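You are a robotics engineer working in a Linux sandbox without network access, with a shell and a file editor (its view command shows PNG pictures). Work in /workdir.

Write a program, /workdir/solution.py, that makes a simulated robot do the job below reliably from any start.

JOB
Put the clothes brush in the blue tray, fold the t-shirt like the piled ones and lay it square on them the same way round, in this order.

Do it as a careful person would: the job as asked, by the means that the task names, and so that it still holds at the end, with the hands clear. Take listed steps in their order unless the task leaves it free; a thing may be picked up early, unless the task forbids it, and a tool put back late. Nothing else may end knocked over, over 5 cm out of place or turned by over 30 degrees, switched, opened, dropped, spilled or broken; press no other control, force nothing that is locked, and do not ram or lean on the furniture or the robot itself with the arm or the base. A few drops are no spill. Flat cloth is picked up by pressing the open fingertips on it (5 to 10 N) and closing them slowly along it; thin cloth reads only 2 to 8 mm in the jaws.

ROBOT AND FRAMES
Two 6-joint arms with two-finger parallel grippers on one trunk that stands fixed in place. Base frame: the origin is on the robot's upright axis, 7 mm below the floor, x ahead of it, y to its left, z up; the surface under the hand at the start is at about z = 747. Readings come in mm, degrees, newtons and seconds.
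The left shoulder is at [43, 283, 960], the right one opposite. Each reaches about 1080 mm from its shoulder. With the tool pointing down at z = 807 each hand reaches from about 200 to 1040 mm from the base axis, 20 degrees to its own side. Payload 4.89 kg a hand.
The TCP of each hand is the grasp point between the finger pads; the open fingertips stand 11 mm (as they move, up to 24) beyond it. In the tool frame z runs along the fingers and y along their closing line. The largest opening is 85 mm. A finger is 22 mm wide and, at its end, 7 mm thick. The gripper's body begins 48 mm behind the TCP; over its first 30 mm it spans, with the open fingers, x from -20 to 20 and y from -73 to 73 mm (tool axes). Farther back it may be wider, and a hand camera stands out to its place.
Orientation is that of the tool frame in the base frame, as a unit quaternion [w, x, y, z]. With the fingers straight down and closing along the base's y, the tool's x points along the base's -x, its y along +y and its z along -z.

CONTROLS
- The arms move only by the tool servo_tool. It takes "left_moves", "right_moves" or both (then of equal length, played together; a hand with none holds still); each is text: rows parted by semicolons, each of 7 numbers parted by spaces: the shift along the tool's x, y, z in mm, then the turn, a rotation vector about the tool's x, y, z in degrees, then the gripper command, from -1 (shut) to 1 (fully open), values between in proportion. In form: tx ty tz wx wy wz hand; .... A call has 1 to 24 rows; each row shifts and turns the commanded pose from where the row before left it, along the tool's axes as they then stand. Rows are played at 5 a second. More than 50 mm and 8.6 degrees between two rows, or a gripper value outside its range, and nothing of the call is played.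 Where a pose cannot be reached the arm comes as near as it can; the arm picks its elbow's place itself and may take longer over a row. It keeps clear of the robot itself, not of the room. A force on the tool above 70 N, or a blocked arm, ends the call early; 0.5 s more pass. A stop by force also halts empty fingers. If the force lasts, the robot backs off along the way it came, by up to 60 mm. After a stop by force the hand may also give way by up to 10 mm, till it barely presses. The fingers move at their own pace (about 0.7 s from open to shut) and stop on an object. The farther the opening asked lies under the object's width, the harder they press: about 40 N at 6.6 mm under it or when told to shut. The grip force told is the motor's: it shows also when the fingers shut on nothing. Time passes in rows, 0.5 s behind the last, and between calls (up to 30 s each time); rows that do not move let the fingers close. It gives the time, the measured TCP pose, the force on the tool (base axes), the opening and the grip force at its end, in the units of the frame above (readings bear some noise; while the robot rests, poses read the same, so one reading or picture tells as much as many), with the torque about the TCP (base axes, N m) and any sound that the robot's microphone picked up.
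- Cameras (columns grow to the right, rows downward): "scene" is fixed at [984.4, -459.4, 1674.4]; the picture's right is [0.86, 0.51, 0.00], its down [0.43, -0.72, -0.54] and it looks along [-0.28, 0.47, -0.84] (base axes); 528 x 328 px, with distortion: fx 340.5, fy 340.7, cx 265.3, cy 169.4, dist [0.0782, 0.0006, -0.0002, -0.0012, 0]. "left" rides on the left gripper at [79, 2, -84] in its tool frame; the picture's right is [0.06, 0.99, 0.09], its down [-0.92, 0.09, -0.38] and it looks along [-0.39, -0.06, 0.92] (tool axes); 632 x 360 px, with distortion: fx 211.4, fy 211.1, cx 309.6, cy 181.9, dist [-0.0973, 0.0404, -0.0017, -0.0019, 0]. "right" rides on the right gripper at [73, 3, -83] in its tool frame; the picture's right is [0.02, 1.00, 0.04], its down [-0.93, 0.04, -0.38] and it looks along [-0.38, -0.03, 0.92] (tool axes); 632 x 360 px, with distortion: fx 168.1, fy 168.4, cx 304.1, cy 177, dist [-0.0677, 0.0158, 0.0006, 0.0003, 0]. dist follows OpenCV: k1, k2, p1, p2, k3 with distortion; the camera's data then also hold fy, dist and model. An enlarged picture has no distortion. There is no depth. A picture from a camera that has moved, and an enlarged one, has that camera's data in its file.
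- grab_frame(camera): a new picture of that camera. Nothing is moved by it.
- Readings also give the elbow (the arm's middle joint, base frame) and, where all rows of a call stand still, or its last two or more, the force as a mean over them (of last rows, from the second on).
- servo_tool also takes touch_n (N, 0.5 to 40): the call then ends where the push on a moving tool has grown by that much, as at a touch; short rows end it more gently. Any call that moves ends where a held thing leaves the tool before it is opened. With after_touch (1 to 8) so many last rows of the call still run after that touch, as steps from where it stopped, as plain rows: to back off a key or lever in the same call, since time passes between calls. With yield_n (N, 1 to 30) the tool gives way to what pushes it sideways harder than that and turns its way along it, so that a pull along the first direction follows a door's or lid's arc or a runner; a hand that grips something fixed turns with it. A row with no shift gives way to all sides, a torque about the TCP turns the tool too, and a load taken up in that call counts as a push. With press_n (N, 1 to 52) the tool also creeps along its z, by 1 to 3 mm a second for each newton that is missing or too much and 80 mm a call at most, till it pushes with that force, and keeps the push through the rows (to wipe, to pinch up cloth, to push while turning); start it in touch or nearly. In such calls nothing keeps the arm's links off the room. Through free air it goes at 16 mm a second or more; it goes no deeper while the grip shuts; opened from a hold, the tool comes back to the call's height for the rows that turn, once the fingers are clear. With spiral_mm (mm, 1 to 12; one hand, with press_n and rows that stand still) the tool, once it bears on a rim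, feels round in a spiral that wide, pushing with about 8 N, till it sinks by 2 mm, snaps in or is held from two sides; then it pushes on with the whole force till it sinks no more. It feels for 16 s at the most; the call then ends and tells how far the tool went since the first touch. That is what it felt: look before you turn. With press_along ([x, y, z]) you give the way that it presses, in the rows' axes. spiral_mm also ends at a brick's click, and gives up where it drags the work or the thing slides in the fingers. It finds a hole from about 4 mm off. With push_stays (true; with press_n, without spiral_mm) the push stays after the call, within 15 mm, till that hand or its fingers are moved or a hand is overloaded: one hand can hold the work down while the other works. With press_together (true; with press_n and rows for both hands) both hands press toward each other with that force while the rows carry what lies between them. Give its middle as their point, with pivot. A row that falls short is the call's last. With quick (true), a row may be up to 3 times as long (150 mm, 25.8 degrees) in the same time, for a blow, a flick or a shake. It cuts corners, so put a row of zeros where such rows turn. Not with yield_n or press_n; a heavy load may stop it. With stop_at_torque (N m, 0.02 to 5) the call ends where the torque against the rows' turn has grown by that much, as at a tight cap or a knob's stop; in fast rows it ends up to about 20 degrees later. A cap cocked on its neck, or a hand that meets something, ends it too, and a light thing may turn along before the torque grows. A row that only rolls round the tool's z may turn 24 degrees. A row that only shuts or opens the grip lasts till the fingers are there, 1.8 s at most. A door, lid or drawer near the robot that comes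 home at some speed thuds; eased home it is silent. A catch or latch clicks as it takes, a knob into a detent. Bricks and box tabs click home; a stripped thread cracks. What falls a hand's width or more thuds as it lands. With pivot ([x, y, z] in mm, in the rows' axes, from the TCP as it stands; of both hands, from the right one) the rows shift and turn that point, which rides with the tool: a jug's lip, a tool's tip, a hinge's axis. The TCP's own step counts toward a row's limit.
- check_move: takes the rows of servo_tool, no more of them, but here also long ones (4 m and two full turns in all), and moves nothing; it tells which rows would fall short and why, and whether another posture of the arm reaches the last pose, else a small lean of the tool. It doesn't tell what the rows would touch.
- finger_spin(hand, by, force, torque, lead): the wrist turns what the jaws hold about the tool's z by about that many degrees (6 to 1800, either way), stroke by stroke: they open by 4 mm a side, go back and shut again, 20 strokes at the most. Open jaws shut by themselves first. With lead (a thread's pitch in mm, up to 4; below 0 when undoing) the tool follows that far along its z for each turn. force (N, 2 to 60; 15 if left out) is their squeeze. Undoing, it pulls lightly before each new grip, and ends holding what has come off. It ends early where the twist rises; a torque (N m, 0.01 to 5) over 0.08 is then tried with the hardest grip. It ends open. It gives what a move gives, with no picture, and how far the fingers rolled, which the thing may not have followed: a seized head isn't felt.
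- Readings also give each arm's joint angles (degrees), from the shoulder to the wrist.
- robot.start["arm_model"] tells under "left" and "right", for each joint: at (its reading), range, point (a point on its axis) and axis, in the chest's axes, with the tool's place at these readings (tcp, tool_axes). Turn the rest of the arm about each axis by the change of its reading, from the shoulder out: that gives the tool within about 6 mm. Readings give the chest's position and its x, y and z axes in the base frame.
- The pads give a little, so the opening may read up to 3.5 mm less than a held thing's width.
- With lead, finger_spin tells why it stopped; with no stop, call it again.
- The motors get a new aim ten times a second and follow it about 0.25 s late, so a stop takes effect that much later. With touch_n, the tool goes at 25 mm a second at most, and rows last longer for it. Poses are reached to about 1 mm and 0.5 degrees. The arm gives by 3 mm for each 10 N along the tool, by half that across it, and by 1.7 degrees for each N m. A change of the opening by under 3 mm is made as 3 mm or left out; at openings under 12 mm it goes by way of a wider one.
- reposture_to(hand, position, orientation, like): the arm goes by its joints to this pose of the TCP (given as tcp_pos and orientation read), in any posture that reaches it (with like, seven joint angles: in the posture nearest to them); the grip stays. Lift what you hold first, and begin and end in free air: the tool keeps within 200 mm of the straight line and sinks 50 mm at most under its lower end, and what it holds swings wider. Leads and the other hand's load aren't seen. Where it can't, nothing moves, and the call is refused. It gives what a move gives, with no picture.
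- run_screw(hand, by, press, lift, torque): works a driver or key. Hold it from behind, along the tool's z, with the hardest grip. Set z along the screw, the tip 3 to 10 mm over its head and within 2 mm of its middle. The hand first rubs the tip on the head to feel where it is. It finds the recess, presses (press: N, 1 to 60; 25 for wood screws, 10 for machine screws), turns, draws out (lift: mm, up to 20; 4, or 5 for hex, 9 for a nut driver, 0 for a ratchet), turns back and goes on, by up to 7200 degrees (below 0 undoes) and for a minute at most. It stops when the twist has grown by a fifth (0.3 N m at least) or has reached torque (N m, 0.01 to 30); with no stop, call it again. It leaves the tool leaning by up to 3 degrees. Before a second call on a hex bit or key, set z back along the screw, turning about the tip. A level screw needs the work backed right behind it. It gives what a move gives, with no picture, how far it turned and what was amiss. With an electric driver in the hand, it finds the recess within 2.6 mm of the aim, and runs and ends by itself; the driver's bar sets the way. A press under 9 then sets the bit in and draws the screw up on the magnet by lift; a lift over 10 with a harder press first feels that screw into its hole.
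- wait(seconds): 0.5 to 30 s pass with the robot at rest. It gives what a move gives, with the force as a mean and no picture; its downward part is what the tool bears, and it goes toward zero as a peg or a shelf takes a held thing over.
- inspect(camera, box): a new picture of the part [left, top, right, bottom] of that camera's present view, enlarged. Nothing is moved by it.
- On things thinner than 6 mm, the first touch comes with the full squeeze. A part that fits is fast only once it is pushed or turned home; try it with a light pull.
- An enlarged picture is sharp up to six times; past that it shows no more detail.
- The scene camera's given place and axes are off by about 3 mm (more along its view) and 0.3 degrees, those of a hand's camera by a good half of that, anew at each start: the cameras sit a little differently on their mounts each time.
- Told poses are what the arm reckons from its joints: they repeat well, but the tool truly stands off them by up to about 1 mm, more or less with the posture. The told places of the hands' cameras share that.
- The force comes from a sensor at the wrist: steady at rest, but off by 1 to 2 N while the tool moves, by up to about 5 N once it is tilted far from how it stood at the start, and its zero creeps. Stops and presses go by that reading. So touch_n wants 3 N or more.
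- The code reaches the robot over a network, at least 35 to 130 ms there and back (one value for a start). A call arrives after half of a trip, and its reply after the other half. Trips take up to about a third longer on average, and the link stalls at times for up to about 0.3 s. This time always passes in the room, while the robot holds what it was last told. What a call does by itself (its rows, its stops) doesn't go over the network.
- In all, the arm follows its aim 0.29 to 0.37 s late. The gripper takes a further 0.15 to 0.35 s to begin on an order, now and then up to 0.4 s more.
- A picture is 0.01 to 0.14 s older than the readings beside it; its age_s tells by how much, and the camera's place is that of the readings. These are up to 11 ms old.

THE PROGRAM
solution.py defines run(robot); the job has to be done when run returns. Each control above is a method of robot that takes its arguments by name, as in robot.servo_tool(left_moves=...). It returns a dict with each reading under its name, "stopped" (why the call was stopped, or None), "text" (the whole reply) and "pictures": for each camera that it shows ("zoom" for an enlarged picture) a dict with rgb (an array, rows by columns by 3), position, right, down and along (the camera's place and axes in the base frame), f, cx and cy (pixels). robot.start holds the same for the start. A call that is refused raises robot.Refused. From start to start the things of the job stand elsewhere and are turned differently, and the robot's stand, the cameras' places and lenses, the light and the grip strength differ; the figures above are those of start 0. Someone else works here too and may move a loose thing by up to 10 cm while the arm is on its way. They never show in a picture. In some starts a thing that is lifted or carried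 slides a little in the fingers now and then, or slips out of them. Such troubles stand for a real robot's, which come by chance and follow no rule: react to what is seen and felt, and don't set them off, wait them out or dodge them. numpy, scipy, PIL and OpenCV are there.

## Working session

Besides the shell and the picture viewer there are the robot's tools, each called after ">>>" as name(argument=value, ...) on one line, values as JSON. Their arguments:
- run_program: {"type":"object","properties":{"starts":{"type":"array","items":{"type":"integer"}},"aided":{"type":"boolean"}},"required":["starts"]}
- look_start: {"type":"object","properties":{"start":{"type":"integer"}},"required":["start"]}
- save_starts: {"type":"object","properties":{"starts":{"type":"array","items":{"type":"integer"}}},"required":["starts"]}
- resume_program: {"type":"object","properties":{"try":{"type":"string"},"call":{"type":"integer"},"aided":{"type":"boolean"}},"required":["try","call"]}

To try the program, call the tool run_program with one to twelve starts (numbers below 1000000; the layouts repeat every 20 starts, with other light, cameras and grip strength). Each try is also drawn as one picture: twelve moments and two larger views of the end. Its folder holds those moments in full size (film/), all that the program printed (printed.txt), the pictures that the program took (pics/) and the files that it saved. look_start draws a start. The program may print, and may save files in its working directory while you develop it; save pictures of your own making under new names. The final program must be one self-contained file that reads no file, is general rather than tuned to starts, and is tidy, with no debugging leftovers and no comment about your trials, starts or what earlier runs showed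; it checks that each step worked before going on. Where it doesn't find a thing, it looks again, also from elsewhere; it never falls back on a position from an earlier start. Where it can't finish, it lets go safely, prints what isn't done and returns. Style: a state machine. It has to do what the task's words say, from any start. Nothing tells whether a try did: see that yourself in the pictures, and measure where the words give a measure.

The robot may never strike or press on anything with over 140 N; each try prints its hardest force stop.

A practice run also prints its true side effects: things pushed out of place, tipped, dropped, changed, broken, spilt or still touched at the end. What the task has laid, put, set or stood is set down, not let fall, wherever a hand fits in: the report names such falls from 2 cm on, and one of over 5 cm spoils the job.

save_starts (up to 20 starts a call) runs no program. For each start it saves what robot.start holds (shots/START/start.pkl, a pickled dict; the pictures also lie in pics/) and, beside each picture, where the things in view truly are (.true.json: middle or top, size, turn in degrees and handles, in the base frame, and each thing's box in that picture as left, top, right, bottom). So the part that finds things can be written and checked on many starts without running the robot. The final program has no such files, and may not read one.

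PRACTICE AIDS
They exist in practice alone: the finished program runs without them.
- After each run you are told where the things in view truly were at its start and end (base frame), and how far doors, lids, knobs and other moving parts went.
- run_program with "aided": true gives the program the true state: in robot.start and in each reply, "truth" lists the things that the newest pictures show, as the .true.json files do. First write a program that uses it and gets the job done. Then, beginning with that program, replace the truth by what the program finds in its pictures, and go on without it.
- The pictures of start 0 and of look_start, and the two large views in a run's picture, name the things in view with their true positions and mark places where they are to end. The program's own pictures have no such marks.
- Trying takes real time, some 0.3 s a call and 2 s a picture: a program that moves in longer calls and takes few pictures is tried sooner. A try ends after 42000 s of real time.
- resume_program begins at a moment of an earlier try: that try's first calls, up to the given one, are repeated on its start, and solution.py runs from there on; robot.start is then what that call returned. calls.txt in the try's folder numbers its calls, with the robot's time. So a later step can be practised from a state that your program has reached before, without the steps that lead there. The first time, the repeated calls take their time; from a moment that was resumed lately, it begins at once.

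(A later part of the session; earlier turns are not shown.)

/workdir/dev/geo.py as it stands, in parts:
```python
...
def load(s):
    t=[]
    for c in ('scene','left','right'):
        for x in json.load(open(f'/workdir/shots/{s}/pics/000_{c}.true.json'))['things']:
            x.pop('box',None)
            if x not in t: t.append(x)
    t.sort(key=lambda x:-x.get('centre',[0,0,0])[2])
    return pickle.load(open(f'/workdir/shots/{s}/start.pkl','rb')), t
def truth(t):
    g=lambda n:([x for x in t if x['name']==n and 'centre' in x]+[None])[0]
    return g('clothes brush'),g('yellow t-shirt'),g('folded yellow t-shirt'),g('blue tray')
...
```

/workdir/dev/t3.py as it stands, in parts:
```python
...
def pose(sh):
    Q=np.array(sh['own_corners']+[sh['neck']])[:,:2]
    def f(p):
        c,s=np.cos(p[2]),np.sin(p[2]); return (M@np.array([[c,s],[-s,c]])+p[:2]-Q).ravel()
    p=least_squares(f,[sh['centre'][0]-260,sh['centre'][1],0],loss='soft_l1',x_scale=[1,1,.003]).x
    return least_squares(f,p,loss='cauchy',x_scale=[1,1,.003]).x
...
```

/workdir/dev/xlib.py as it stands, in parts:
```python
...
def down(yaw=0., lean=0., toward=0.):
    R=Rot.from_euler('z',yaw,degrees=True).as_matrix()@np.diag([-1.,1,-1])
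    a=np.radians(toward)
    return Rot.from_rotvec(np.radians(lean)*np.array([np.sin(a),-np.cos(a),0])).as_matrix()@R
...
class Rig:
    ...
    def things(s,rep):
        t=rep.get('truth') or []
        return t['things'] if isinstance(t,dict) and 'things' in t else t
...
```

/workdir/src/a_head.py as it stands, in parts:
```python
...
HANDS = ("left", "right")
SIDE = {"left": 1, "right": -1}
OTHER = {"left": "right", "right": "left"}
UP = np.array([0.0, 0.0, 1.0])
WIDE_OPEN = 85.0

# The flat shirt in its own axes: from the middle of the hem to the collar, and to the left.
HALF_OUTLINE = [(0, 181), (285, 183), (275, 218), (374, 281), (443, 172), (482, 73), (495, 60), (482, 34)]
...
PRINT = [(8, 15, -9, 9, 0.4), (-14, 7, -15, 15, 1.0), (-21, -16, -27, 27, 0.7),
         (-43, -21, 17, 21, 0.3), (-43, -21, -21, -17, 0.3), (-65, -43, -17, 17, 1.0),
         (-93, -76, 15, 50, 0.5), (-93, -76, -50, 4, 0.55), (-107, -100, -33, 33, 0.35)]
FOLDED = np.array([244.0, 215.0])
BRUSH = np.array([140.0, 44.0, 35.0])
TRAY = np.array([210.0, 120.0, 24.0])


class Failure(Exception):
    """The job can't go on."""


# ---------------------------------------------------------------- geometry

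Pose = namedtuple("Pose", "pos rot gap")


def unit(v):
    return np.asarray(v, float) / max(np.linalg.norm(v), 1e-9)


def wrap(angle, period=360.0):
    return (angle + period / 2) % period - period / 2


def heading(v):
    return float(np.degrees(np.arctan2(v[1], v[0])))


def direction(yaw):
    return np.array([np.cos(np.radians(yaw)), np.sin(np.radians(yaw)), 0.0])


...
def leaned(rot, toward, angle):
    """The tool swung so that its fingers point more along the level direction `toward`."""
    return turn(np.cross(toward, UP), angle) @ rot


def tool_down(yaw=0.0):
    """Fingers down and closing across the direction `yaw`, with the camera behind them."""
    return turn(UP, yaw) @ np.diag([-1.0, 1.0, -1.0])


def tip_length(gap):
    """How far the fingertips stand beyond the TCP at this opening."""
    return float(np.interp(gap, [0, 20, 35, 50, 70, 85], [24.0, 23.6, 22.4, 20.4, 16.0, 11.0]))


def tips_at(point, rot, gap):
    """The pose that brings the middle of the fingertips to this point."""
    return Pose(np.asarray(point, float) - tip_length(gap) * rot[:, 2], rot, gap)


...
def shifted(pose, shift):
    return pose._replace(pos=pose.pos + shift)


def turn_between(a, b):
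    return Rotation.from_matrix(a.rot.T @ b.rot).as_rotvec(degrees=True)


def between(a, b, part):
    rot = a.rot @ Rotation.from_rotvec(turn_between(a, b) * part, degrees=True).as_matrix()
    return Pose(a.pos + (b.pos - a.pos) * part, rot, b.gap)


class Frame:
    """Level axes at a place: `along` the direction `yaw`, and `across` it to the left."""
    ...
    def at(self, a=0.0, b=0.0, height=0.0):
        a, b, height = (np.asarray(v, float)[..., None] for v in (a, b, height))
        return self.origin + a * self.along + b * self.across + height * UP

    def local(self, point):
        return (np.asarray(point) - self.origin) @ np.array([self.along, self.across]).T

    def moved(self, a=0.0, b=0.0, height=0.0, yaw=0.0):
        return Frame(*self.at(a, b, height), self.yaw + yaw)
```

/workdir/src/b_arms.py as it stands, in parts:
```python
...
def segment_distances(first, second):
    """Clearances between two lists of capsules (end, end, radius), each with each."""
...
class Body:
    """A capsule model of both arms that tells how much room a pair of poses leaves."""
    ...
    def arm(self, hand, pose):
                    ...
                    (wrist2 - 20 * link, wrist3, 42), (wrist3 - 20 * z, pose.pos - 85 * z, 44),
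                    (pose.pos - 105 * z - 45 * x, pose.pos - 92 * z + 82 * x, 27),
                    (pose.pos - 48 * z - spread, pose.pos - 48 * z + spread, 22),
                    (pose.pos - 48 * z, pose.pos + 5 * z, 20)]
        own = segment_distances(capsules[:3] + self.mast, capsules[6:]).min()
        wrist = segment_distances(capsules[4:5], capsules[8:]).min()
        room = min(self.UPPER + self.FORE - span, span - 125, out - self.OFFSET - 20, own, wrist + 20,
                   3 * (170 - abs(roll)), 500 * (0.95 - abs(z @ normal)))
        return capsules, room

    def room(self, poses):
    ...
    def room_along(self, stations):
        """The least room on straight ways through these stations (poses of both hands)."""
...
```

```bash
cd /workdir/src; cat > d_see.py <<'E'
# ---------------------------------------------------------------- pictures

def project(camera, points):
    """Columns and rows of these points in a camera's picture; far outside where it can't see them."""
    ray = points - camera["position"]
    depth = ray @ camera["along"]
    x, y = (ray @ camera[axis] / np.maximum(depth, 1.0) for axis in ("right", "down"))
    r = np.minimum(x * x + y * y, 9.0)
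    valid = (depth > 1) & (r < 9)
    if camera.get("dist") is not None:
        k1, k2, p1, p2, k3 = camera["dist"]
        valid &= 1 + 3 * k1 * r + 5 * k2 * r ** 2 + 7 * k3 * r ** 3 > 0.2
        gain = 1 + k1 * r + k2 * r ** 2 + k3 * r ** 3
        x, y = (x * gain + 2 * p1 * x * y + p2 * (r + 2 * x * x),
                y * gain + 2 * p2 * x * y + p1 * (r + 2 * y * y))
    return (np.where(valid, camera["f"] * x + camera["cx"], -1e3),
            np.where(valid, camera.get("fy", camera["f"]) * y + camera["cy"], -1e3))


def ramp(value, low, high):
    return np.clip((value - low) / (high - low), 0, 1).astype(np.float32)


def disc(radius):
    return cv2.getStructuringElement(cv2.MORPH_ELLIPSE, (2 * int(radius) + 1,) * 2)


class View:
    """A hand camera's picture, sorted into colour layers against the table's own colour."""

    def __init__(self, picture, pose):
        self.camera, self.pose = picture, pose
        log = np.log(cv2.GaussianBlur(np.float32(picture["rgb"]), (0, 0), 0.7) + 6)
        red, green, light = log[..., 0] - log[..., 1], log[..., 1] - log[..., 2], log[..., :2].mean(-1)
        plain = (np.abs(red + green) < 0.35) & (light > np.percentile(light, 90) - 1.2)
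        if plain.mean() > 0.03:
            red, green = red - np.median(red[plain]), green - np.median(green[plain])
        hue = np.degrees(np.arctan2(green, red))
        cloth = (green > 0.45) & (hue > 58) & (hue < 100)
        strength, tone = (np.median(green[cloth]), np.median(hue[cloth])) if cloth.mean() > 0.01 else (0.8, 72)
        self.layers = {
            "yellow": ramp(green / strength, 0.22, 0.72) * ramp(hue, tone - 20, tone - 10),
            "brown": ramp(red, 0.1, 0.24) * ramp(hue, tone - 9, tone - 17) * ramp(hue, 2, 10),
            "blue": ramp(-red - green, 0.14, 0.28),
            "light": np.float32(light),
        }

    def hidden(self, points):
        """Which of these points the camera's own hand covers."""
        eye = (self.camera["position"] - self.pose.pos) @ self.pose.rot
        ray = np.float32((points - self.camera["position"]) @ self.pose.rot)
        slope_x, slope_y = (ray[..., i] / np.maximum(ray[..., 2], 1.0) for i in (0, 1))
        half, tip = self.pose.gap / 2, tip_length(self.pose.gap)
        hidden = slope_x < -1.3
        for z in np.arange(tip + 3, -56, -8):
            inner = np.interp(z, [-50, tip - 36], [0, half - 4])
            outer = np.interp(z, [-35, tip - 25, tip], [78, half + 22, half + 13])
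            y = np.abs(eye[1] + slope_y * (z - eye[2]))
            hidden |= (np.abs(eye[0] + slope_x * (z - eye[2])) < 16) & (y > inner) & (y < outer)
        return hidden

    def read(self, layer, points):
        """The layer's values at these points, and whether each is in the picture."""
        image = self.layers[layer]
        u, v = project(self.camera, points)
        inside = (u > 1) & (v > 1) & (u < image.shape[1] - 2) & (v < image.shape[0] - 2)
        return ndimage.map_coordinates(image, [v, u], order=1, mode="nearest"), inside

    def sample(self, layer, points):
        values, inside = self.read(layer, points)
        return values, inside & ~self.hidden(points)


class Chart:
    """A level grid in a frame, for looking at the views from straight above."""

    def __init__(self, frame, along, across, cell):
        self.frame, self.cell = frame, cell
        self.a, self.b = np.meshgrid(np.arange(along[0], along[1] + 1e-6, cell),
                                     np.arange(across[0], across[1] + 1e-6, cell), indexing="ij")
        self.points = frame.at(self.a, self.b)

    def layer(self, views, name):
        """The layer, mostly from the steepest view of each cell, and which cells are seen at all."""
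        total, weights = np.zeros(self.a.shape), np.zeros(self.a.shape)
        for view in views:
            values, seen = view.sample(name, self.points)
            ray = view.camera["position"] - self.points
            weight = seen * (ray[..., 2] / np.linalg.norm(ray, axis=-1)) ** 24
            total, weights = total + weight * values, weights + weight
        return np.float32(total / np.maximum(weights, 1e-30)), weights > 0

    def filled(self, polygon):
        cells = (np.asarray(polygon) - [self.a[0, 0], self.b[0, 0]])[:, ::-1] / self.cell
        return cv2.fillPoly(np.zeros(self.a.shape, np.uint8), [np.int32(np.round(cells * 16))], 1, shift=4) > 0

    def opened(self, mask, radius):
        return cv2.morphologyEx(np.uint8(mask), cv2.MORPH_OPEN, disc(radius / self.cell)) > 0

    def grown(self, mask, radius):
        return cv2.dilate(np.uint8(mask), disc(radius / self.cell)) > 0

    def pieces(self, mask, least_area):
        """The connected parts of a mask, the largest first."""
        _, labels, stats, _ = cv2.connectedComponentsWithStats(np.uint8(mask))
        areas = stats[1:, cv2.CC_STAT_AREA] * self.cell ** 2
        return [labels == i + 1 for i in np.argsort(-areas) if areas[i] >= least_area]

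    def rectangle(self, mask):
        """The smallest rectangle round a mask: its frame (along its length), length and width."""
        (a, b), (length, width), yaw = cv2.minAreaRect(np.float32(np.c_[self.a[mask], self.b[mask]]))
        if length < width:
            length, width, yaw = width, length, yaw + 90
        return self.frame.moved(a, b, yaw=yaw), length + self.cell / 2, width + self.cell / 2


def work_chart(height, cell, near=None, reach=220):
    """A chart round a place, or else of all that the hands can reach."""
    if near is None:
        return Chart(Frame(0, 0, height), (120, 1120), (-760, 760), cell)
    return Chart(Frame(near[0], near[1], height), (-reach, reach), (-reach, reach), cell)


def best_match(chart, image, radius, pattern, yaws):
    """The frame in which a pattern (a function of a turned chart) matches the image best."""
    radius = chart.cell * round(radius / chart.cell)
    patch = Chart(Frame(0, 0, 0), (-radius, radius), (-radius, radius), chart.cell)
    found = []
    for yaw in yaws:
        score = cv2.filter2D(np.float32(image), -1, np.float32(pattern(patch, yaw)),
                             borderType=cv2.BORDER_CONSTANT)
        cell = np.unravel_index(score.argmax(), score.shape)
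        found.append((score[cell], chart.a[cell], chart.b[cell], yaw))
    _, a, b, yaw = max(found)
    return chart.frame.moved(a, b, yaw=yaw)


def match_outline(views, layer, chart, outline, yaws):
    """Roughly where a shape of this colour lies."""
    middle = (outline.min(0) + outline.max(0)) / 2

    def pattern(patch, yaw):
        shape = patch.filled(Frame(0, 0, 0, yaw).at(*(outline - middle).T)[:, :2])
        return 2.0 * shape - patch.grown(shape, 24)

    values, seen = chart.layer(views, layer)
    radius = np.linalg.norm(outline - middle, axis=1).max() + 24
    return best_match(chart, (2 * values - 0.8) * seen, radius, pattern, yaws).moved(*-middle)


def fit_outline(views, layer, frame, outline, free_height=False, slack=2.0):
    """Settle an outline on the colour edges. Gives its frame and the part of it that is confirmed."""
    spots, normals = [], []
    for p, q in zip(outline, np.roll(outline, -1, axis=0)):
        count = int(np.linalg.norm(q - p) / 10)
        spots += [p + (q - p) * (i + 0.5) / count for i in range(count)]
        normals += [unit([p[1] - q[1], q[0] - p[0]])] * count
    spots, normals = np.array(spots), np.array(normals)
    confirmed = 0.0
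    for reach, scale in ((28, 5.0), (16, slack), (14, slack)):
        steps = np.arange(-reach, reach + 1.0)
        lines = frame.at(*np.moveaxis(spots[:, None] + steps[:, None] * normals[:, None], -1, 0))
        index, edges, eyes = [], [], []
        for view in views:
            values, seen = view.sample(layer, lines)
            values = ndimage.uniform_filter1d(values, 3, axis=1)
            falls = (values[:, :-1] >= 0.5) & (values[:, 1:] < 0.5) & seen[:, :-1] & seen[:, 1:]
            for i in np.flatnonzero(falls.any(1)):
                j = min(np.flatnonzero(falls[i]), key=lambda j: abs(j - reach))
                index.append(i)
                edges.append(lines[i, j:j + 2].mean(0))
                eyes.append(view.camera["position"])
        if len(index) < 12:
            return frame, 0.0
        index, eyes = np.array(index), np.array(eyes)
        rays, height = np.array(edges) - eyes, frame.origin[2]

        def misfit(p):
            z = p[3] if free_height else height
            hits = eyes + rays * ((z - eyes[:, 2]) / rays[:, 2])[:, None]
            return ((Frame(p[0], p[1], z, p[2]).local(hits) - spots[index]) * normals[index]).sum(1)

        guess = [*frame.origin[:2], frame.yaw] + [height] * free_height
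        fit = optimize.least_squares(misfit, guess, loss="cauchy", f_scale=scale, x_scale="jac", max_nfev=25)
        frame = Frame(*fit.x[:2], fit.x[3] if free_height else height, fit.x[2])
        confirmed = len(set(index[np.abs(fit.fun) < 3 + slack])) / len(spots)
    return frame, confirmed


def box_outline(size):
    return np.array([(-1, 1), (1, 1), (1, -1), (-1, -1)]) * size[:2] / 2


def shirt_outline(folded):
    """The shirt's outline with these sides (1 left, -1 right) folded under."""
    outline = []
    for side in (1, -1):
        half = HALF_OUTLINE
        if side in folded:
            half = [(0, FOLD_LINE - 2), (468, FOLD_LINE - 2)] + [p for p in half if p[1] < FOLD_LINE]
        outline += [(a, side * b) for a, b in half][::side]
    return np.array(outline, float)


def find_shirt(views, table, folded=(), near=None, free_height=False):
    """The shirt's frame, at the middle of its hem and on the table, or None."""
    outline, lift = shirt_outline(folded), 8 if len(folded) == 2 else 4
    chart = work_chart(table + lift, 8, near, 440)
    frame = match_outline(views, "yellow", chart, outline, range(-60, 61, 4))
    frame, confirmed = fit_outline(views, "yellow", frame, outline, free_height, 6 if len(folded) == 2 else 2)
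    return frame.moved(height=-lift) if confirmed > 0.3 else None


def find_tray(views, table, near=None):
    """The tray's frame, at its middle and on the table, or None."""
    outline, lift = box_outline(TRAY), 0.8 * TRAY[2]
    chart = work_chart(table + lift, 8 if near is None else 5, near, 260)
    frame = match_outline(views, "blue", chart, outline, range(0, 180, 5))
    frame, confirmed = fit_outline(views, "blue", frame, outline, slack=6)
    return frame.moved(height=-lift) if confirmed > 0.4 else None


def find_brush(views, table, near=None):
    """The brush's frame, at its middle and on what it lies on, or None."""
    lift = 0.8 * BRUSH[2]
    chart = work_chart(table + lift, 4 if near is None else 2, near, 200)
    brown, _ = chart.layer(views, "brown")
    found = []
    for piece in chart.pieces(chart.opened(brown > 0.5, 6), 1800):
        frame, length, width = chart.rectangle(piece)
        fill = piece.sum() * chart.cell ** 2 / (length * width)
        if 115 < length < 175 and 15 < width < 75 and fill > 0.7:
            found.append((abs(length - BRUSH[0]) + abs(width - BRUSH[1]), frame.moved(height=-lift)))
    return min(found, key=lambda f: f[0])[1] if found else None


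def print_pattern(a, b, blur):
    """How dark the chest print is at these places round the chest point."""
    return sum(dark * ramp(np.minimum(a - a0, a1 - a), -blur, blur) * ramp(np.minimum(b - b0, b1 - b), -blur, blur)
               for a0, a1, b0, b1, dark in PRINT)


def find_print(views, height, near=None, apart_from=None):
    """The frame of a folded shirt's top, by its chest print: at its middle, along to the collar; or None."""
    chart = work_chart(height, 4, near)
    yellow, light = (chart.layer(views, name)[0] for name in ("yellow", "light"))
    cloth = cv2.morphologyEx(yellow, cv2.MORPH_CLOSE, disc(6)) > 0.5
    dark = np.minimum(cv2.morphologyEx(light, cv2.MORPH_BLACKHAT, disc(6)), 0.9) * ~chart.grown(~cloth, 8)
    if apart_from is not None:
        dark *= np.linalg.norm((chart.points - apart_from)[..., :2], axis=-1) > 170

    def pattern(patch, yaw):
        a, b = np.moveaxis(Frame(0, 0, 0, yaw).local(patch.points), -1, 0)
        field = (a > -112) & (a < 30) & (np.abs(b) < 62)
        shape = print_pattern(a, b, 4)
        return (shape - shape[field].mean()) * field

    frame = best_match(chart, dark, 128, pattern, range(0, 360, 8))
    a, b = (g.ravel() for g in np.meshgrid(np.arange(-108, 28, 2.5), np.arange(-60, 61, 2.5)))
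    shape = print_pattern(a, b, 2.5)
    usable = [(v, v.sample("light", frame.at(a, b))[1]) for v in views]
    usable = [(view, seen) for view, seen in usable if seen.mean() > 0.8]
    if not usable:
        return None

    def unlikeness(p):
        points = Frame(*p).at(a, b)
        return np.mean([np.corrcoef(view.read("light", points[seen])[0], shape[seen])[0, 1]
                        for view, seen in usable])

    guess = np.array([*frame.origin, frame.yaw])
    fit = optimize.minimize(unlikeness, guess, method="Nelder-Mead", options={
        "initial_simplex": np.vstack([guess, guess + np.diag([4, 4, 8, 4])]), "xatol": 0.2, "fatol": 1e-3})
    return Frame(*fit.x) if fit.fun < -0.6 and abs(fit.x[2] - height) < 45 else None


Flap = namedtuple("Flap", "crease tip depth area")


def find_flaps(views, shirt, folded=()):
    """The parts that are missing from the shirt's outline because they are turned over, the deepest first.

    Each has the frame of its crease (along: outward), and the place where its tip belongs.
    """
    chart = Chart(shirt.moved(height=8), (-20, 520), (-300, 300), 3)
    yellow, seen = chart.layer(views, "yellow")
    cloth = ndimage.binary_fill_holes(yellow > 0.5)
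    whole = chart.filled(shirt_outline(folded))
    flaps = []
    for piece in chart.pieces(chart.opened(whole & seen & ~cloth, 6), 500):
        border = chart.grown(piece, 6) & cloth
        if border.sum() < 8:
            continue
        line = np.float32(np.c_[chart.a[border], chart.b[border]])
        da, db, a, b = cv2.fitLine(line, cv2.DIST_HUBER, 0, 0.01, 0.01).ravel()
        cells = np.c_[chart.a[piece], chart.b[piece]]
        out = np.array([db, -da]) * np.sign((cells.mean(0) - [a, b]) @ [db, -da])
        beyond = (cells - [a, b]) @ out
        depth = beyond.max()
        tip = cells[beyond > depth - 5].mean(0)
        crease = shirt.moved(*(tip - out * ((tip - [a, b]) @ out)), yaw=heading(out))
        flaps.append(Flap(crease, shirt.at(*tip), depth, piece.sum() * chart.cell ** 2))
    return sorted(flaps, key=lambda flap: -flap.depth)


E
sed -i 's/^FOLDED = /FOLD_LINE = 106.0  # of the side folds, from the middle line\nFOLDED = /' a_head.py
cd ..; cat src/a_head.py src/b_arms.py src/d_see.py > dev/sol.py; cd dev; cat > t6.py <<'E'
from sol import *
import geo,pickle,time,t3
def views_of(s,keys):
    d,_=geo.load(s); pics=pickle.load(open(f'data/v{s}.pkl','rb')); out=[]
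    for k,h in keys:
        p=pics[k]; p0=d['pictures'][h]; w,x,y,z=d[h+'_orientation']; R0=Rotation.from_quat([x,y,z,w]).as_matrix()
        C=lambda q:np.array([q['right'],q['down'],q['along']]).T
        R=C(p)@C(p0).T@R0; out.append(View(p,Pose(p['position']-R@R0.T@(p0['position']-d[h+'_tcp_pos']),R,85.)))
    return out
def err(f,c,yaw,per=360,z=None):
    return 'NONE' if f is None else '(%.0f %.0f %.1f°%s)'%(f.origin[0]-c[0],f.origin[1]-c[1],wrap(f.yaw-yaw,per),'' if z is None else ' z%.0f'%(f.origin[2]-z))
if __name__=='__main__':
  for s in [0,1,2,3,4,5,6,7,8,9,10,11,13,14,15,16,18,19]:
    b,sh,p,tr=geo.truth(geo.load(s)[1]); zt=b['foot_top_z'][0]; P=t3.pose(sh)
    V=views_of(s,[('002_left','left'),('003_right','right')]); Z=views_of(s,[('006_zoom','left'),('007_zoom','right')])
    t=[time.time()]
    f=find_shirt(V,745,free_height=True); t.append(time.time()); z=f.origin[2]
    B=find_brush(V,z); t.append(time.time()); T=find_tray(V,z); t.append(time.time()); L=find_print(V,z+60,apart_from=f.at(340)); t.append(time.time())
    g=find_shirt(Z,zt,near=f.at(250)); fl=find_flaps(Z,g); t.append(time.time())
    print(s,'shirt',err(f,P,np.degrees(P[2]),z=zt),err(g,P,np.degrees(P[2])),'brush',err(B,b['centre'],b['yaw'],180),'tray',err(T,tr['centre'],tr['yaw'],180),'pile',err(L,p['centre'],p['yaw']+90,z=p['foot_top_z'][1]))
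    for x in fl:
        k=np.argmin(np.linalg.norm(t3.M-g.local(x.tip),axis=1)); q=np.array((sh['own_corners']+[sh['neck']])[k])
        print('      flap tip',g.local(x.tip).round(),'depth %.0f area %d out %.0f'%(x.depth,x.area,x.crease.yaw-g.yaw),'own',x.crease.local(g.at(*t3.M[k])).round(),'->',x.crease.local(q).round(),q[2]-zt)
  print(np.diff(t).round(2))
E
python3 t6.py
```

```text
0 shirt (-0 -3 0.4° z-3) (2 -2 0.4°) brush (-3 1 0.3°) tray (-8 5 -1.1°) pile (-1 6 0.4° z-7)
      flap tip [ 375. -276.] depth 127 area 18801 out -56 own [128.  10.] -> [-103.    3.] 10.0
1 shirt (3 -5 0.1° z-9) (-0 -5 0.3°) brush (25 1045 1.6°) tray (-2 10 -0.6°) pile (3 6 0.5° z-20)
      flap tip [373. 277.] depth 107 area 12582 out 63 own [108. -12.] -> [-100.  -22.] 13.0
2 shirt (-2 -1 -0.0° z-0) (-1 0 -0.2°) brush (-4 -3 -3.2°) tray (-4 -3 -3.1°) pile (1 2 -0.4° z-19)
      flap tip [ 362. -274.] depth 60 area 6075 out -113 own [48. 23.] -> [-38.  10.] 19.0
3 shirt (-2 -2 0.0° z-2) (-2 -1 0.1°) brush (-4 -1 0.4°) tray (3 4 0.4°) pile (-3 6 1.0° z-7)
      flap tip [ 371. -278.] depth 103 area 10323 out -80 own [100.  15.] -> [-61.   8.] 31.0
4 shirt (0 -2 -0.2° z-4) (1 -1 -0.0°) brush (-2 -4 0.5°) tray (-0 5 6.2°) pile (0 6 0.6° z-10)
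      flap tip [  5. 177.] depth 80 area 6579 out 141 own [84. -1.] -> [-58.  12.] 24.0
5 shirt (-2 -1 0.4° z-5) (-2 0 0.5°) brush (0 -2 0.3°) tray (-2 3 -1.8°) pile (-3 9 0.8° z-15)
      flap tip [491.  59.] depth 63 area 10323 out 12 own [ 42. -56.] -> [-13. -54.] 22.0
6 shirt (2 1 0.0° z-3) (3 2 -0.0°) brush (1 -1 0.1°) tray (-2 1 -0.9°) pile (3 5 0.8° z-7)
      flap tip [   5. -177.] depth 42 area 1836 out -140 own [47.  1.] -> [-12. -15.] 2.0
7 shirt (-1 0 0.1° z-4) (-1 2 0.1°) brush (-4 -1 -0.2°) tray NONE pile (-2 8 1.1° z-6)
      flap tip [   3. -172.] depth 111 area 18513 out -159 own [115.   8.] -> [-97.   7.] 21.0
8 shirt (4 -1 0.3° z-5) (4 -0 0.4°) brush (-1 -1 -0.1°) tray (-5 3 -0.2°) pile (1 6 0.5° z-5)
      flap tip [ 373. -277.] depth 113 area 14175 out -61 own [114.  12.] -> [-87.   1.] 9.0
9 shirt (-3 -5 -0.1° z0) (-1 -3 0.1°) brush (-2 -0 -0.2°) tray NONE pile (-4 7 0.3° z-26)
      flap tip [372. 278.] depth 108 area 11403 out 75 own [106. -14.] -> [-81.  -7.] 15.0
10 shirt (-2 -3 0.1° z-1) (-2 -1 0.2°) brush (-2 -2 0.4°) tray NONE pile (1 3 0.9° z-7)
      flap tip [ 371. -277.] depth 71 area 5913 out -81 own [68. 16.] -> [17. 24.] 17.0
11 shirt (-0 -2 0.1° z-1) (1 -0 0.0°) brush (-1 -1 0.9°) tray (-14 -17 17.5°) pile (4 3 0.8° z-7)
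      flap tip [   5. -177.] depth 104 area 10845 out -135 own [108.   0.] -> [-96.  -4.] 14.0
13 shirt (-3 -0 -0.1° z-2) (-1 1 -0.0°) brush (-4 -0 0.1°) tray (-17 8 -0.8°) pile (3 4 1.5° z-9)
      flap tip [ 373. -277.] depth 94 area 10233 out -59 own [95. 12.] -> [-74.  16.] 23.0
14 shirt (0 -0 -0.0° z-4) (-1 2 -0.0°) brush (-2 1 -1.0°) tray (-14 1 -0.5°) pile (1 6 -0.2° z-8)
15 shirt (-1 -3 0.0° z-2) (-1 -2 0.2°) brush (-3 -1 0.6°) tray (-15 1 -0.9°) pile (-0 2 0.7° z-5)
      flap tip [  3. 173.] depth 89 area 10737 out 156 own [93. -7.] -> [-81.  -4.] 17.0
16 shirt (-0 -2 0.1° z-2) (1 -1 -0.1°) brush (-3 -2 1.1°) tray (-4 -1 -0.4°) pile (-1 2 1.2° z-4)
      flap tip [   3. -174.] depth 94 area 10881 out -152 own [98.  6.] -> [-75.  -4.] 28.0
18 shirt (-3 -1 -0.4° z-5) (-3 -2 0.2°) brush (-6 -2 1.1°) tray (-14 4 0.2°) pile (0 6 -0.5° z-13)
19 shirt (-2 2 -0.2° z-6) (-1 2 -0.0°) brush (-1 3 1.4°) tray NONE pile (-3 11 0.1° z-10)
      flap tip [491. -57.] depth 89 area 22914 out -9 own [71. 55.] -> [-55.  44.] 6.0
[0.08 0.03 0.06 0.29 0.07]
```

```bash
cd /workdir/src; python3 - <<'E'
s=open('d_see.py').read()
s=s.replace('''"brown": ramp(red, 0.1, 0.24) * ramp(hue, tone - 9, tone - 17) * ramp(hue, 2, 10),''','''"brown": ramp(red, 0.1, 0.24) * ramp(red, 0.85, 0.7) * ramp(hue, 6, 14) * ramp(hue, tone - 9, tone - 17),''')
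open('d_see.py','w').write(s)
s=open('a_head.py').read()
s=s.replace('''class Failure(Exception):
    """The job can't go on."""
''','''class Failure(Exception):
    """The job can't go on."""


class Setback(Exception):
    """A step went wrong; it is worth letting go and looking afresh."""
''').replace('WIDE_OPEN = 85.0\n','WIDE_OPEN = 85.0\nROOM = 55.0  # that a pose should leave the arms\n')
open('a_head.py','w').write(s)
s=open('b_arms.py').read()
s=s.replace('''60.0)]

    def arm''','''60.0)]
        self.things = {}

    def avoid(self, name, frame, size):
        """Keep the wrists and their cameras off a box that stands on this frame."""
        radius = size[2] / 2
        a, b = size[0] / 2 - radius, size[1] / 2 - radius
        self.things[name] = [(frame.at(-a, y, radius), frame.at(a, y, radius), radius)
                             for y in np.linspace(-b, b, 5)]

    def arm''')
s=s.replace('''        return capsules, room
''','''        for thing in self.things.values():
            room = min(room, segment_distances(thing, capsules[7:9]).min() + ROOM - 15)
        return capsules, room
''')
s=s.rstrip()+'''

    def choose(self, plans, room_of=None):
        """The first of these plans (lists of stations) that leaves full room, else the roomiest; and its room."""
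        best, most = None, -np.inf
        for plan in plans:
            room = np.inf
            for value in [room_of(plan)] if room_of else map(self.room, plan):
                room = min(room, value)
                if room <= most:
                    break
            if room > most + 1:
                best, most = plan, room
            if room >= ROOM:
                return plan, room
        return best, most


class Arms:
    """Moves the hands through stations: poses by hand, reached together along straight lines."""

    def __init__(self, robot):
        self.robot = robot
        self.reading = dict(robot.start)
        self.body = Body(robot.start)
        self.aim = {hand: self.measured(hand) for hand in HANDS}

    def measured(self, hand):
        w, x, y, z = self.reading[f"{hand}_orientation"]
        return Pose(np.array(self.reading[f"{hand}_tcp_pos"], float),
                    Rotation.from_quat([x, y, z, w]).as_matrix(), self.gap(hand))

    def gap(self, hand):
        return float(self.reading[f"{hand}_finger_gap"])

    def rows_text(self, rows):
        text = {}
        for hand in rows[0]:
            poses = [self.aim[hand]] + [row[hand] for row in rows]
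            numbers = [(*(b.pos - a.pos) @ a.rot, *turn_between(a, b), np.clip(2 * b.gap / WIDE_OPEN - 1, -1, 1))
                       for a, b in zip(poses, poses[1:])]
            text[f"{hand}_moves"] = "; ".join(" ".join(f"{n:.3f}" for n in row) for row in numbers)
        return text

    def play(self, rows, **options):
        """Play rows (a station each). Gives why the robot stopped early, or None."""
        for first in range(0, len(rows), 24):
            part = rows[first:first + 24]
            reply = self.robot.servo_tool(**self.rows_text(part), **options)
            self.reading.update(reply)
            short = False
            for hand, wanted in part[-1].items():
                pose = self.measured(hand)._replace(gap=wanted.gap)
                off = max(np.linalg.norm(pose.pos - wanted.pos), 2 * np.linalg.norm(turn_between(pose, wanted)))
                if reply["stopped"] or "press_n" in options or off > 6:
                    push = max(-np.dot(self.reading[f"{hand}_contact_force"], pose.rot[:, 2]), 0)
                    wanted = shifted(pose, 0.3 * push * pose.rot[:, 2])
                self.aim[hand] = wanted
                short |= off > 15 and "press_n" not in options
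            if reply["stopped"] or short:
                return reply["stopped"] or "an arm fell short of its pose"
        return None

    def rows(self, stations, step):
        now, rows = {hand: self.aim[hand] for station in stations for hand in station}, []
        for station in stations:
            goal = {**now, **station}
            count = 1 + int(max(max(np.linalg.norm(goal[h].pos - now[h].pos) / step,
                                    np.linalg.norm(turn_between(now[h], goal[h])) / 8) for h in now))
            rows += [{h: between(now[h], goal[h], (i + 1) / count) for h in now} for i in range(count)]
            now = goal
        return rows

    def move(self, *stations, step=48.0, **options):
        """Go through the stations at `step` mm a row."""
        stopped = self.play(self.rows(stations, step), **options)
        if stopped:
            raise Setback(stopped)

    def touch(self, station, force=4.0, step=2.5):
        """Creep toward a station. Tells whether something was met on the way."""
        return self.play(self.rows([station], step), touch_n=force) is not None

    def grip(self, hands, *gaps, **options):
        self.move(*({hand: self.aim[hand]._replace(gap=gap) for hand in hands} for gap in gaps), **options)

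    def in_reach(self, stations):
        """The robot's own word on a way through these stations."""
        return "fall short" not in self.robot.check_move(**self.rows_text(stations))["text"]

    def travel(self, goals, floor):
        """Go to the goals with the TCPs above `floor` on the way, the arms making way for each other."""
        def raised(station):
            return {h: shifted(p, max(floor - p.pos[2], 0) * UP) for h, p in station.items()}

        begin, end = raised(self.aim), raised({**self.aim, **goals})
        aside = {h: Pose(np.array([480, 380 * SIDE[h], max(floor, 1000)], float), tool_down(), end[h].gap)
                 for h in HANDS}
        routes = [[]] + [[{**begin, h: end[h]}] for h in HANDS]
        for h in HANDS:
            routes += [[{h: aside[h], OTHER[h]: between(begin[OTHER[h]], end[OTHER[h]], 0.5)}]]
        routes += [[aside]]
        for h in HANDS:
            routes += [[{**begin, h: aside[h]}, {**end, h: aside[h]}]]
        for h, k in itertools.product(HANDS, HANDS):
            routes += [[{**begin, h: aside[h]}, aside, {**end, k: aside[k]}]]
        spare = ROOM - min(ROOM, self.body.room(begin), self.body.room(end)) + 2
        route, _ = self.body.choose(([begin, *via, end] for via in routes),
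                                    lambda stations: self.body.room_along(stations) + spare)
        self.move(*route, goals)


'''
open('b_arms.py','w').write(s)
E
cat > e_plan.py <<'E'
# ---------------------------------------------------------------- plans

def easiest_first(*choices):
    """All combinations of these choices, those made of early entries first."""
    ranked = itertools.product(*(list(enumerate(choice)) for choice in choices))
    return [[value for _, value in mix] for mix in sorted(ranked, key=lambda mix: sum(i for i, _ in mix))]


def brush_pose(place, yaw, lean, height=0.0, gap=WIDE_OPEN):
    """A hand round the back of a brush that lies `height` above this place."""
    rot = leaned(tool_down(yaw), direction(yaw), lean)
    return Pose(place.at(height=BRUSH_GRIP + height), rot, gap)


def plan_brush(body, brush, goal, hands=HANDS):
    """Stations for one hand: round the brush, above it, above the goal, at the goal."""
    def plans():
        for lean, hand, pick, put in itertools.product((0, 10, -10, 20, -20, 28, -28), hands, (0, 180), (0, 180)):
            pick, put = wrap(brush.yaw, 180) + pick, wrap(goal.yaw, 180) + put
            yield [{hand: brush_pose(place, yaw, lean, height)} for place, yaw, height in
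                   ((brush, pick, 0), (brush, pick, CARRY), (goal, put, CARRY), (goal, put, 0))]

    return body.choose(plans())


def plan_side_fold(body, shirt, side, shift=0.0):
    """Stations for both hands: on the fold line, with it lifted, and with it laid down `shift` farther out."""
    outward = side * shirt.across
    own = "left" if side > 0 else "right"
    path = ((FOLD_LINE, CLOTH), (FOLD_LINE - SIDE_LIFT + 10, SIDE_LIFT), (FOLD_LINE + shift, CLOTH + 4))

    def plans():
        for far, sideways in itertools.product((own, OTHER[own]), (0, 5)):
            for far_lean, near_lean, swing in easiest_first((0, 8, 16, 24, 30), (0, 8, -8, 16, -16, 24, -24),
                                                            (0, 15, 30)):
                plan = []
                for i, (b, height) in enumerate(path):
                    station = {}
                    for hand, a, lean in ((far, SHOULDER_PINCH, far_lean), (OTHER[far], HEM_PINCH, near_lean)):
                        rot = leaned(tool_down(shirt.yaw), shirt.along, lean)
                        tilt = swing if i == 1 else sideways * (hand != own)
                        rot = leaned(rot, -SIDE[hand] * shirt.across, tilt)
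                        station[hand] = tips_at(shirt.at(a, 0, height) + b * outward, rot, 0 if i else PINCH_GAP)
                    plan.append(station)
                yield plan

    return body.choose(plans())


def plan_cross_fold(body, strip, pile, leans=None):
    """Stations for both hands: across the strip, with it hanging, over the pile's collar end, and laid down."""
    def pair(frame, a, height, inward, swings):
        station = {}
        for hand, lean, swing in zip(HANDS, inward, swings):
            side = SIDE[hand]
            rot = leaned(leaned(tool_down(frame.yaw - 90 * side), -side * frame.across, lean), frame.along, swing)
            station[hand] = tips_at(frame.at(a, side * STRIP_PINCH, height), rot, 0)
        return station

    high = pile.origin[2] - strip.origin[2] + HANG + 30
    free = [s for s in easiest_first(*[(0, 15, -15, 30, 45, 60)] * 2) if abs(s[0] - s[1]) <= 30]
    laid = [s for s in easiest_first(*[(20, 10, 30, 0, 40, -10, -20, -30)] * 2) if abs(s[0] - s[1]) <= 30]
    stops = ((strip, CROSS_LINE, 2 * CLOTH, [(0, 0)]), (strip, CROSS_LINE, high, free),
             (pile, LANDING, HANG + 30, free), (pile, LAID_AT, LAID_HEIGHT, laid))

    def plans():
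        for inward in [leans] if leans else easiest_first((15, 5, 25), (20, 28, 36, 44)):
            yield [body.choose([pair(frame, a, height, inward, s)] for s in swings)[0][0]
                   for frame, a, height, swings in stops]

    return body.choose(plans())


E
python3 - <<'E'
s=open('a_head.py').read()
s=s.replace('FOLD_LINE = 106.0  # of the side folds, from the middle line\n','')
s=s.replace('''TRAY = np.array([210.0, 120.0, 24.0])
''','''TRAY = np.array([210.0, 120.0, 24.0])

BRUSH_GRIP = 33.0  # the TCP above the brush's foot
CARRY = 105.0  # the carried brush's foot above the table: clear of the pile
CLOTH = 4.0  # thickness of the flat shirt
PINCH_GAP = 30.0  # the opening that a pinch starts from
FOLD_LINE = 106.0  # the side folds, from the shirt's middle line
HEM_PINCH, SHOULDER_PINCH = 25.0, 442.0  # along the side folds, from the hem
SIDE_LIFT = 185.0  # at this height a sleeve hangs free
CROSS_LINE = 237.0  # the cross fold, from the hem
STRIP_PINCH = 78.0  # along the cross fold, from the middle line
HANG = 240.0  # the doubled strip below the fingertips
LANDING, LAID_AT, LAID_HEIGHT = 122.0, -114.0, 14.0  # the cross fold's way, from the middle of the pile's top
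''')
open('a_head.py','w').write(s)
E
cd ..; cat src/a_head.py src/b_arms.py src/d_see.py src/e_plan.py > dev/sol.py; cd dev; cat > t7.py <<'E'
from sol import *
import geo,t3,time
def world(s):
    d,t=geo.load(s); b,sh,p,tr=geo.truth(t); zt=b['foot_top_z'][0]; P=t3.pose(sh); B=Body(d)
    S=Frame(P[0],P[1],zt,np.degrees(P[2])); br=Frame(*b['centre'][:2],zt,b['yaw']); T=Frame(*tr['centre'][:2],zt,tr['yaw']); L=Frame(*p['centre'][:2],zt+62,p['yaw']+90)
    B.avoid('pile',L.moved(height=-62),[244,215,62]); B.avoid('tray',T,TRAY)
    return B,S,br,T,L
def ln(pose,f): z=pose.rot[:,2]; return '%d/%d'%(round(np.degrees(np.arctan2(z@f.along,-z[2]))),round(np.degrees(np.arcsin(z@f.across))))
if __name__=='__main__':
  for s in range(20):
    B,S,br,T,L=world(s); t=time.time()
    pl,r=plan_brush(B,br,T); h=list(pl[0])[0]; out=f'{s:2d} brush {h[0]} {ln(pl[0][h],br)} r{r:.0f}'
    for side in (1,-1):
        pl,r=plan_side_fold(B,S,side); out+=f' | s{side} '+' '.join(ln(pl[0][h],S) for h in HANDS)+f' far={list(pl[0])[0][0]} r{r:.0f}'
    pl,r=plan_cross_fold(B,S,L); out+=' | x '+', '.join(' '.join(ln(st[h],f) for h in HANDS) for st,f in zip(pl,(S,S,L,L)))+f' r{r:.0f} {B.room_along(pl):.0f}'
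    print(out,'%.1fs'%(time.time()-t))
E
python3 t7.py
```

```text
 0 brush l 28/0 r41 | s1 0/0 30/4 far=r r62 | s-1 0/0 16/0 far=r r72 | x 0/-15 0/20, 0/-15 0/20, 15/-15 45/20, 20/-15 20/20 r58 58 0.5s
 1 brush l 0/0 r90 | s1 0/0 0/0 far=l r55 | s-1 0/0 8/0 far=r r56 | x 0/-15 0/20, 0/-15 0/20, 0/-15 0/20, -10/-15 -30/20 r65 65 0.1s
 2 brush l 10/0 r89 | s1 0/0 0/0 far=l r69 | s-1 0/0 0/0 far=r r62 | x 0/-15 0/20, 0/-15 0/20, 0/-15 15/20, 0/-15 20/20 r64 64 0.0s
 3 brush l 28/0 r51 | s1 8/0 0/0 far=l r58 | s-1 0/0 0/0 far=r r58 | x 0/-15 0/20, 0/-15 0/20, 0/-15 15/20, 0/-15 20/20 r59 59 0.1s
 4 brush l -10/0 r71 | s1 0/0 0/0 far=l r77 | s-1 0/0 0/0 far=r r82 | x 0/-15 0/20, 0/-15 0/20, 0/-15 0/20, -10/-15 10/20 r59 59 0.0s
 5 brush l 0/0 r90 | s1 0/0 0/0 far=l r90 | s-1 0/0 0/0 far=r r90 | x 0/-25 0/44, 0/-25 0/44, 0/-25 0/44, -10/-25 -30/44 r30 19 0.4s
 6 brush l 10/0 r61 | s1 0/0 0/0 far=l r91 | s-1 0/0 0/0 far=r r67 | x 0/-15 0/20, 0/-15 0/20, 0/-15 0/20, 0/-15 0/20 r61 61 0.0s
 7 brush l 0/0 r90 | s1 0/0 0/0 far=l r75 | s-1 0/0 0/0 far=r r75 | x 0/-15 0/20, 0/-15 0/20, 0/-15 0/20, -10/-15 -10/20 r63 63 0.0s
 8 brush l 0/0 r77 | s1 0/0 0/0 far=l r94 | s-1 0/0 0/0 far=r r61 | x 0/-15 0/20, 0/-15 0/20, 0/-15 30/20, 0/-15 20/20 r65 65 0.0s
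 9 brush l 0/0 r90 | s1 0/0 0/0 far=l r96 | s-1 0/0 0/0 far=r r89 | x 0/-15 0/20, 0/-15 0/20, 15/-15 45/20, -10/-15 0/20 r57 57 0.1s
10 brush l 0/0 r90 | s1 0/0 0/0 far=l r85 | s-1 0/0 0/0 far=r r81 | x 0/-5 0/20, 0/-5 0/20, 0/-5 0/20, -30/-5 -30/20 r38 38 0.4s
11 brush l 0/0 r90 | s1 0/0 0/0 far=l r88 | s-1 0/0 0/0 far=r r69 | x 0/-15 0/20, 0/-15 0/20, 0/-15 0/20, -20/-15 -30/20 r56 56 0.1s
12 brush l 10/0 r61 | s1 8/0 0/0 far=l r77 | s-1 0/0 0/0 far=r r59 | x 0/-15 0/20, 0/-15 0/20, 15/-15 45/20, -10/-15 20/20 r65 65 0.1s
13 brush l 0/0 r90 | s1 0/0 0/0 far=l r71 | s-1 0/0 0/0 far=r r98 | x 0/-15 0/20, 0/-15 0/20, 0/-15 0/20, -20/-15 -20/20 r59 59 0.1s
14 brush l 0/0 r90 | s1 0/0 0/0 far=l r89 | s-1 0/0 0/0 far=r r73 | x 0/-15 0/20, 0/-15 0/20, 0/-15 0/20, 10/-15 10/20 r69 69 0.0s
15 brush l 10/0 r76 | s1 8/0 0/0 far=l r59 | s-1 0/0 0/0 far=r r77 | x 0/-15 0/20, 0/-15 0/20, 0/-15 30/20, 20/-15 20/20 r58 58 0.1s
16 brush l 0/0 r90 | s1 0/0 0/0 far=l r75 | s-1 0/0 0/0 far=r r76 | x 0/-15 0/20, 0/-15 0/20, 0/-15 30/20, 10/-15 20/20 r60 60 0.0s
17 brush l 28/0 r58 | s1 8/0 0/0 far=l r58 | s-1 0/0 0/0 far=r r59 | x 0/-15 0/20, 0/-15 0/20, 0/-15 0/20, 0/-15 20/20 r63 63 0.1s
18 brush r -28/0 r60 | s1 24/0 -8/0 far=l r64 | s-1 -8/0 0/0 far=r r59 | x 0/-15 0/20, 0/-15 0/20, 0/-15 15/20, 10/-15 20/20 r85 85 0.2s
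19 brush l 28/0 r-14 | s1 0/0 24/0 far=r r74 | s-1 0/0 16/0 far=r r62 | x 0/-15 0/20, 0/-15 0/20, 15/-15 45/20, 10/-15 20/20 r72 72 0.4s
```

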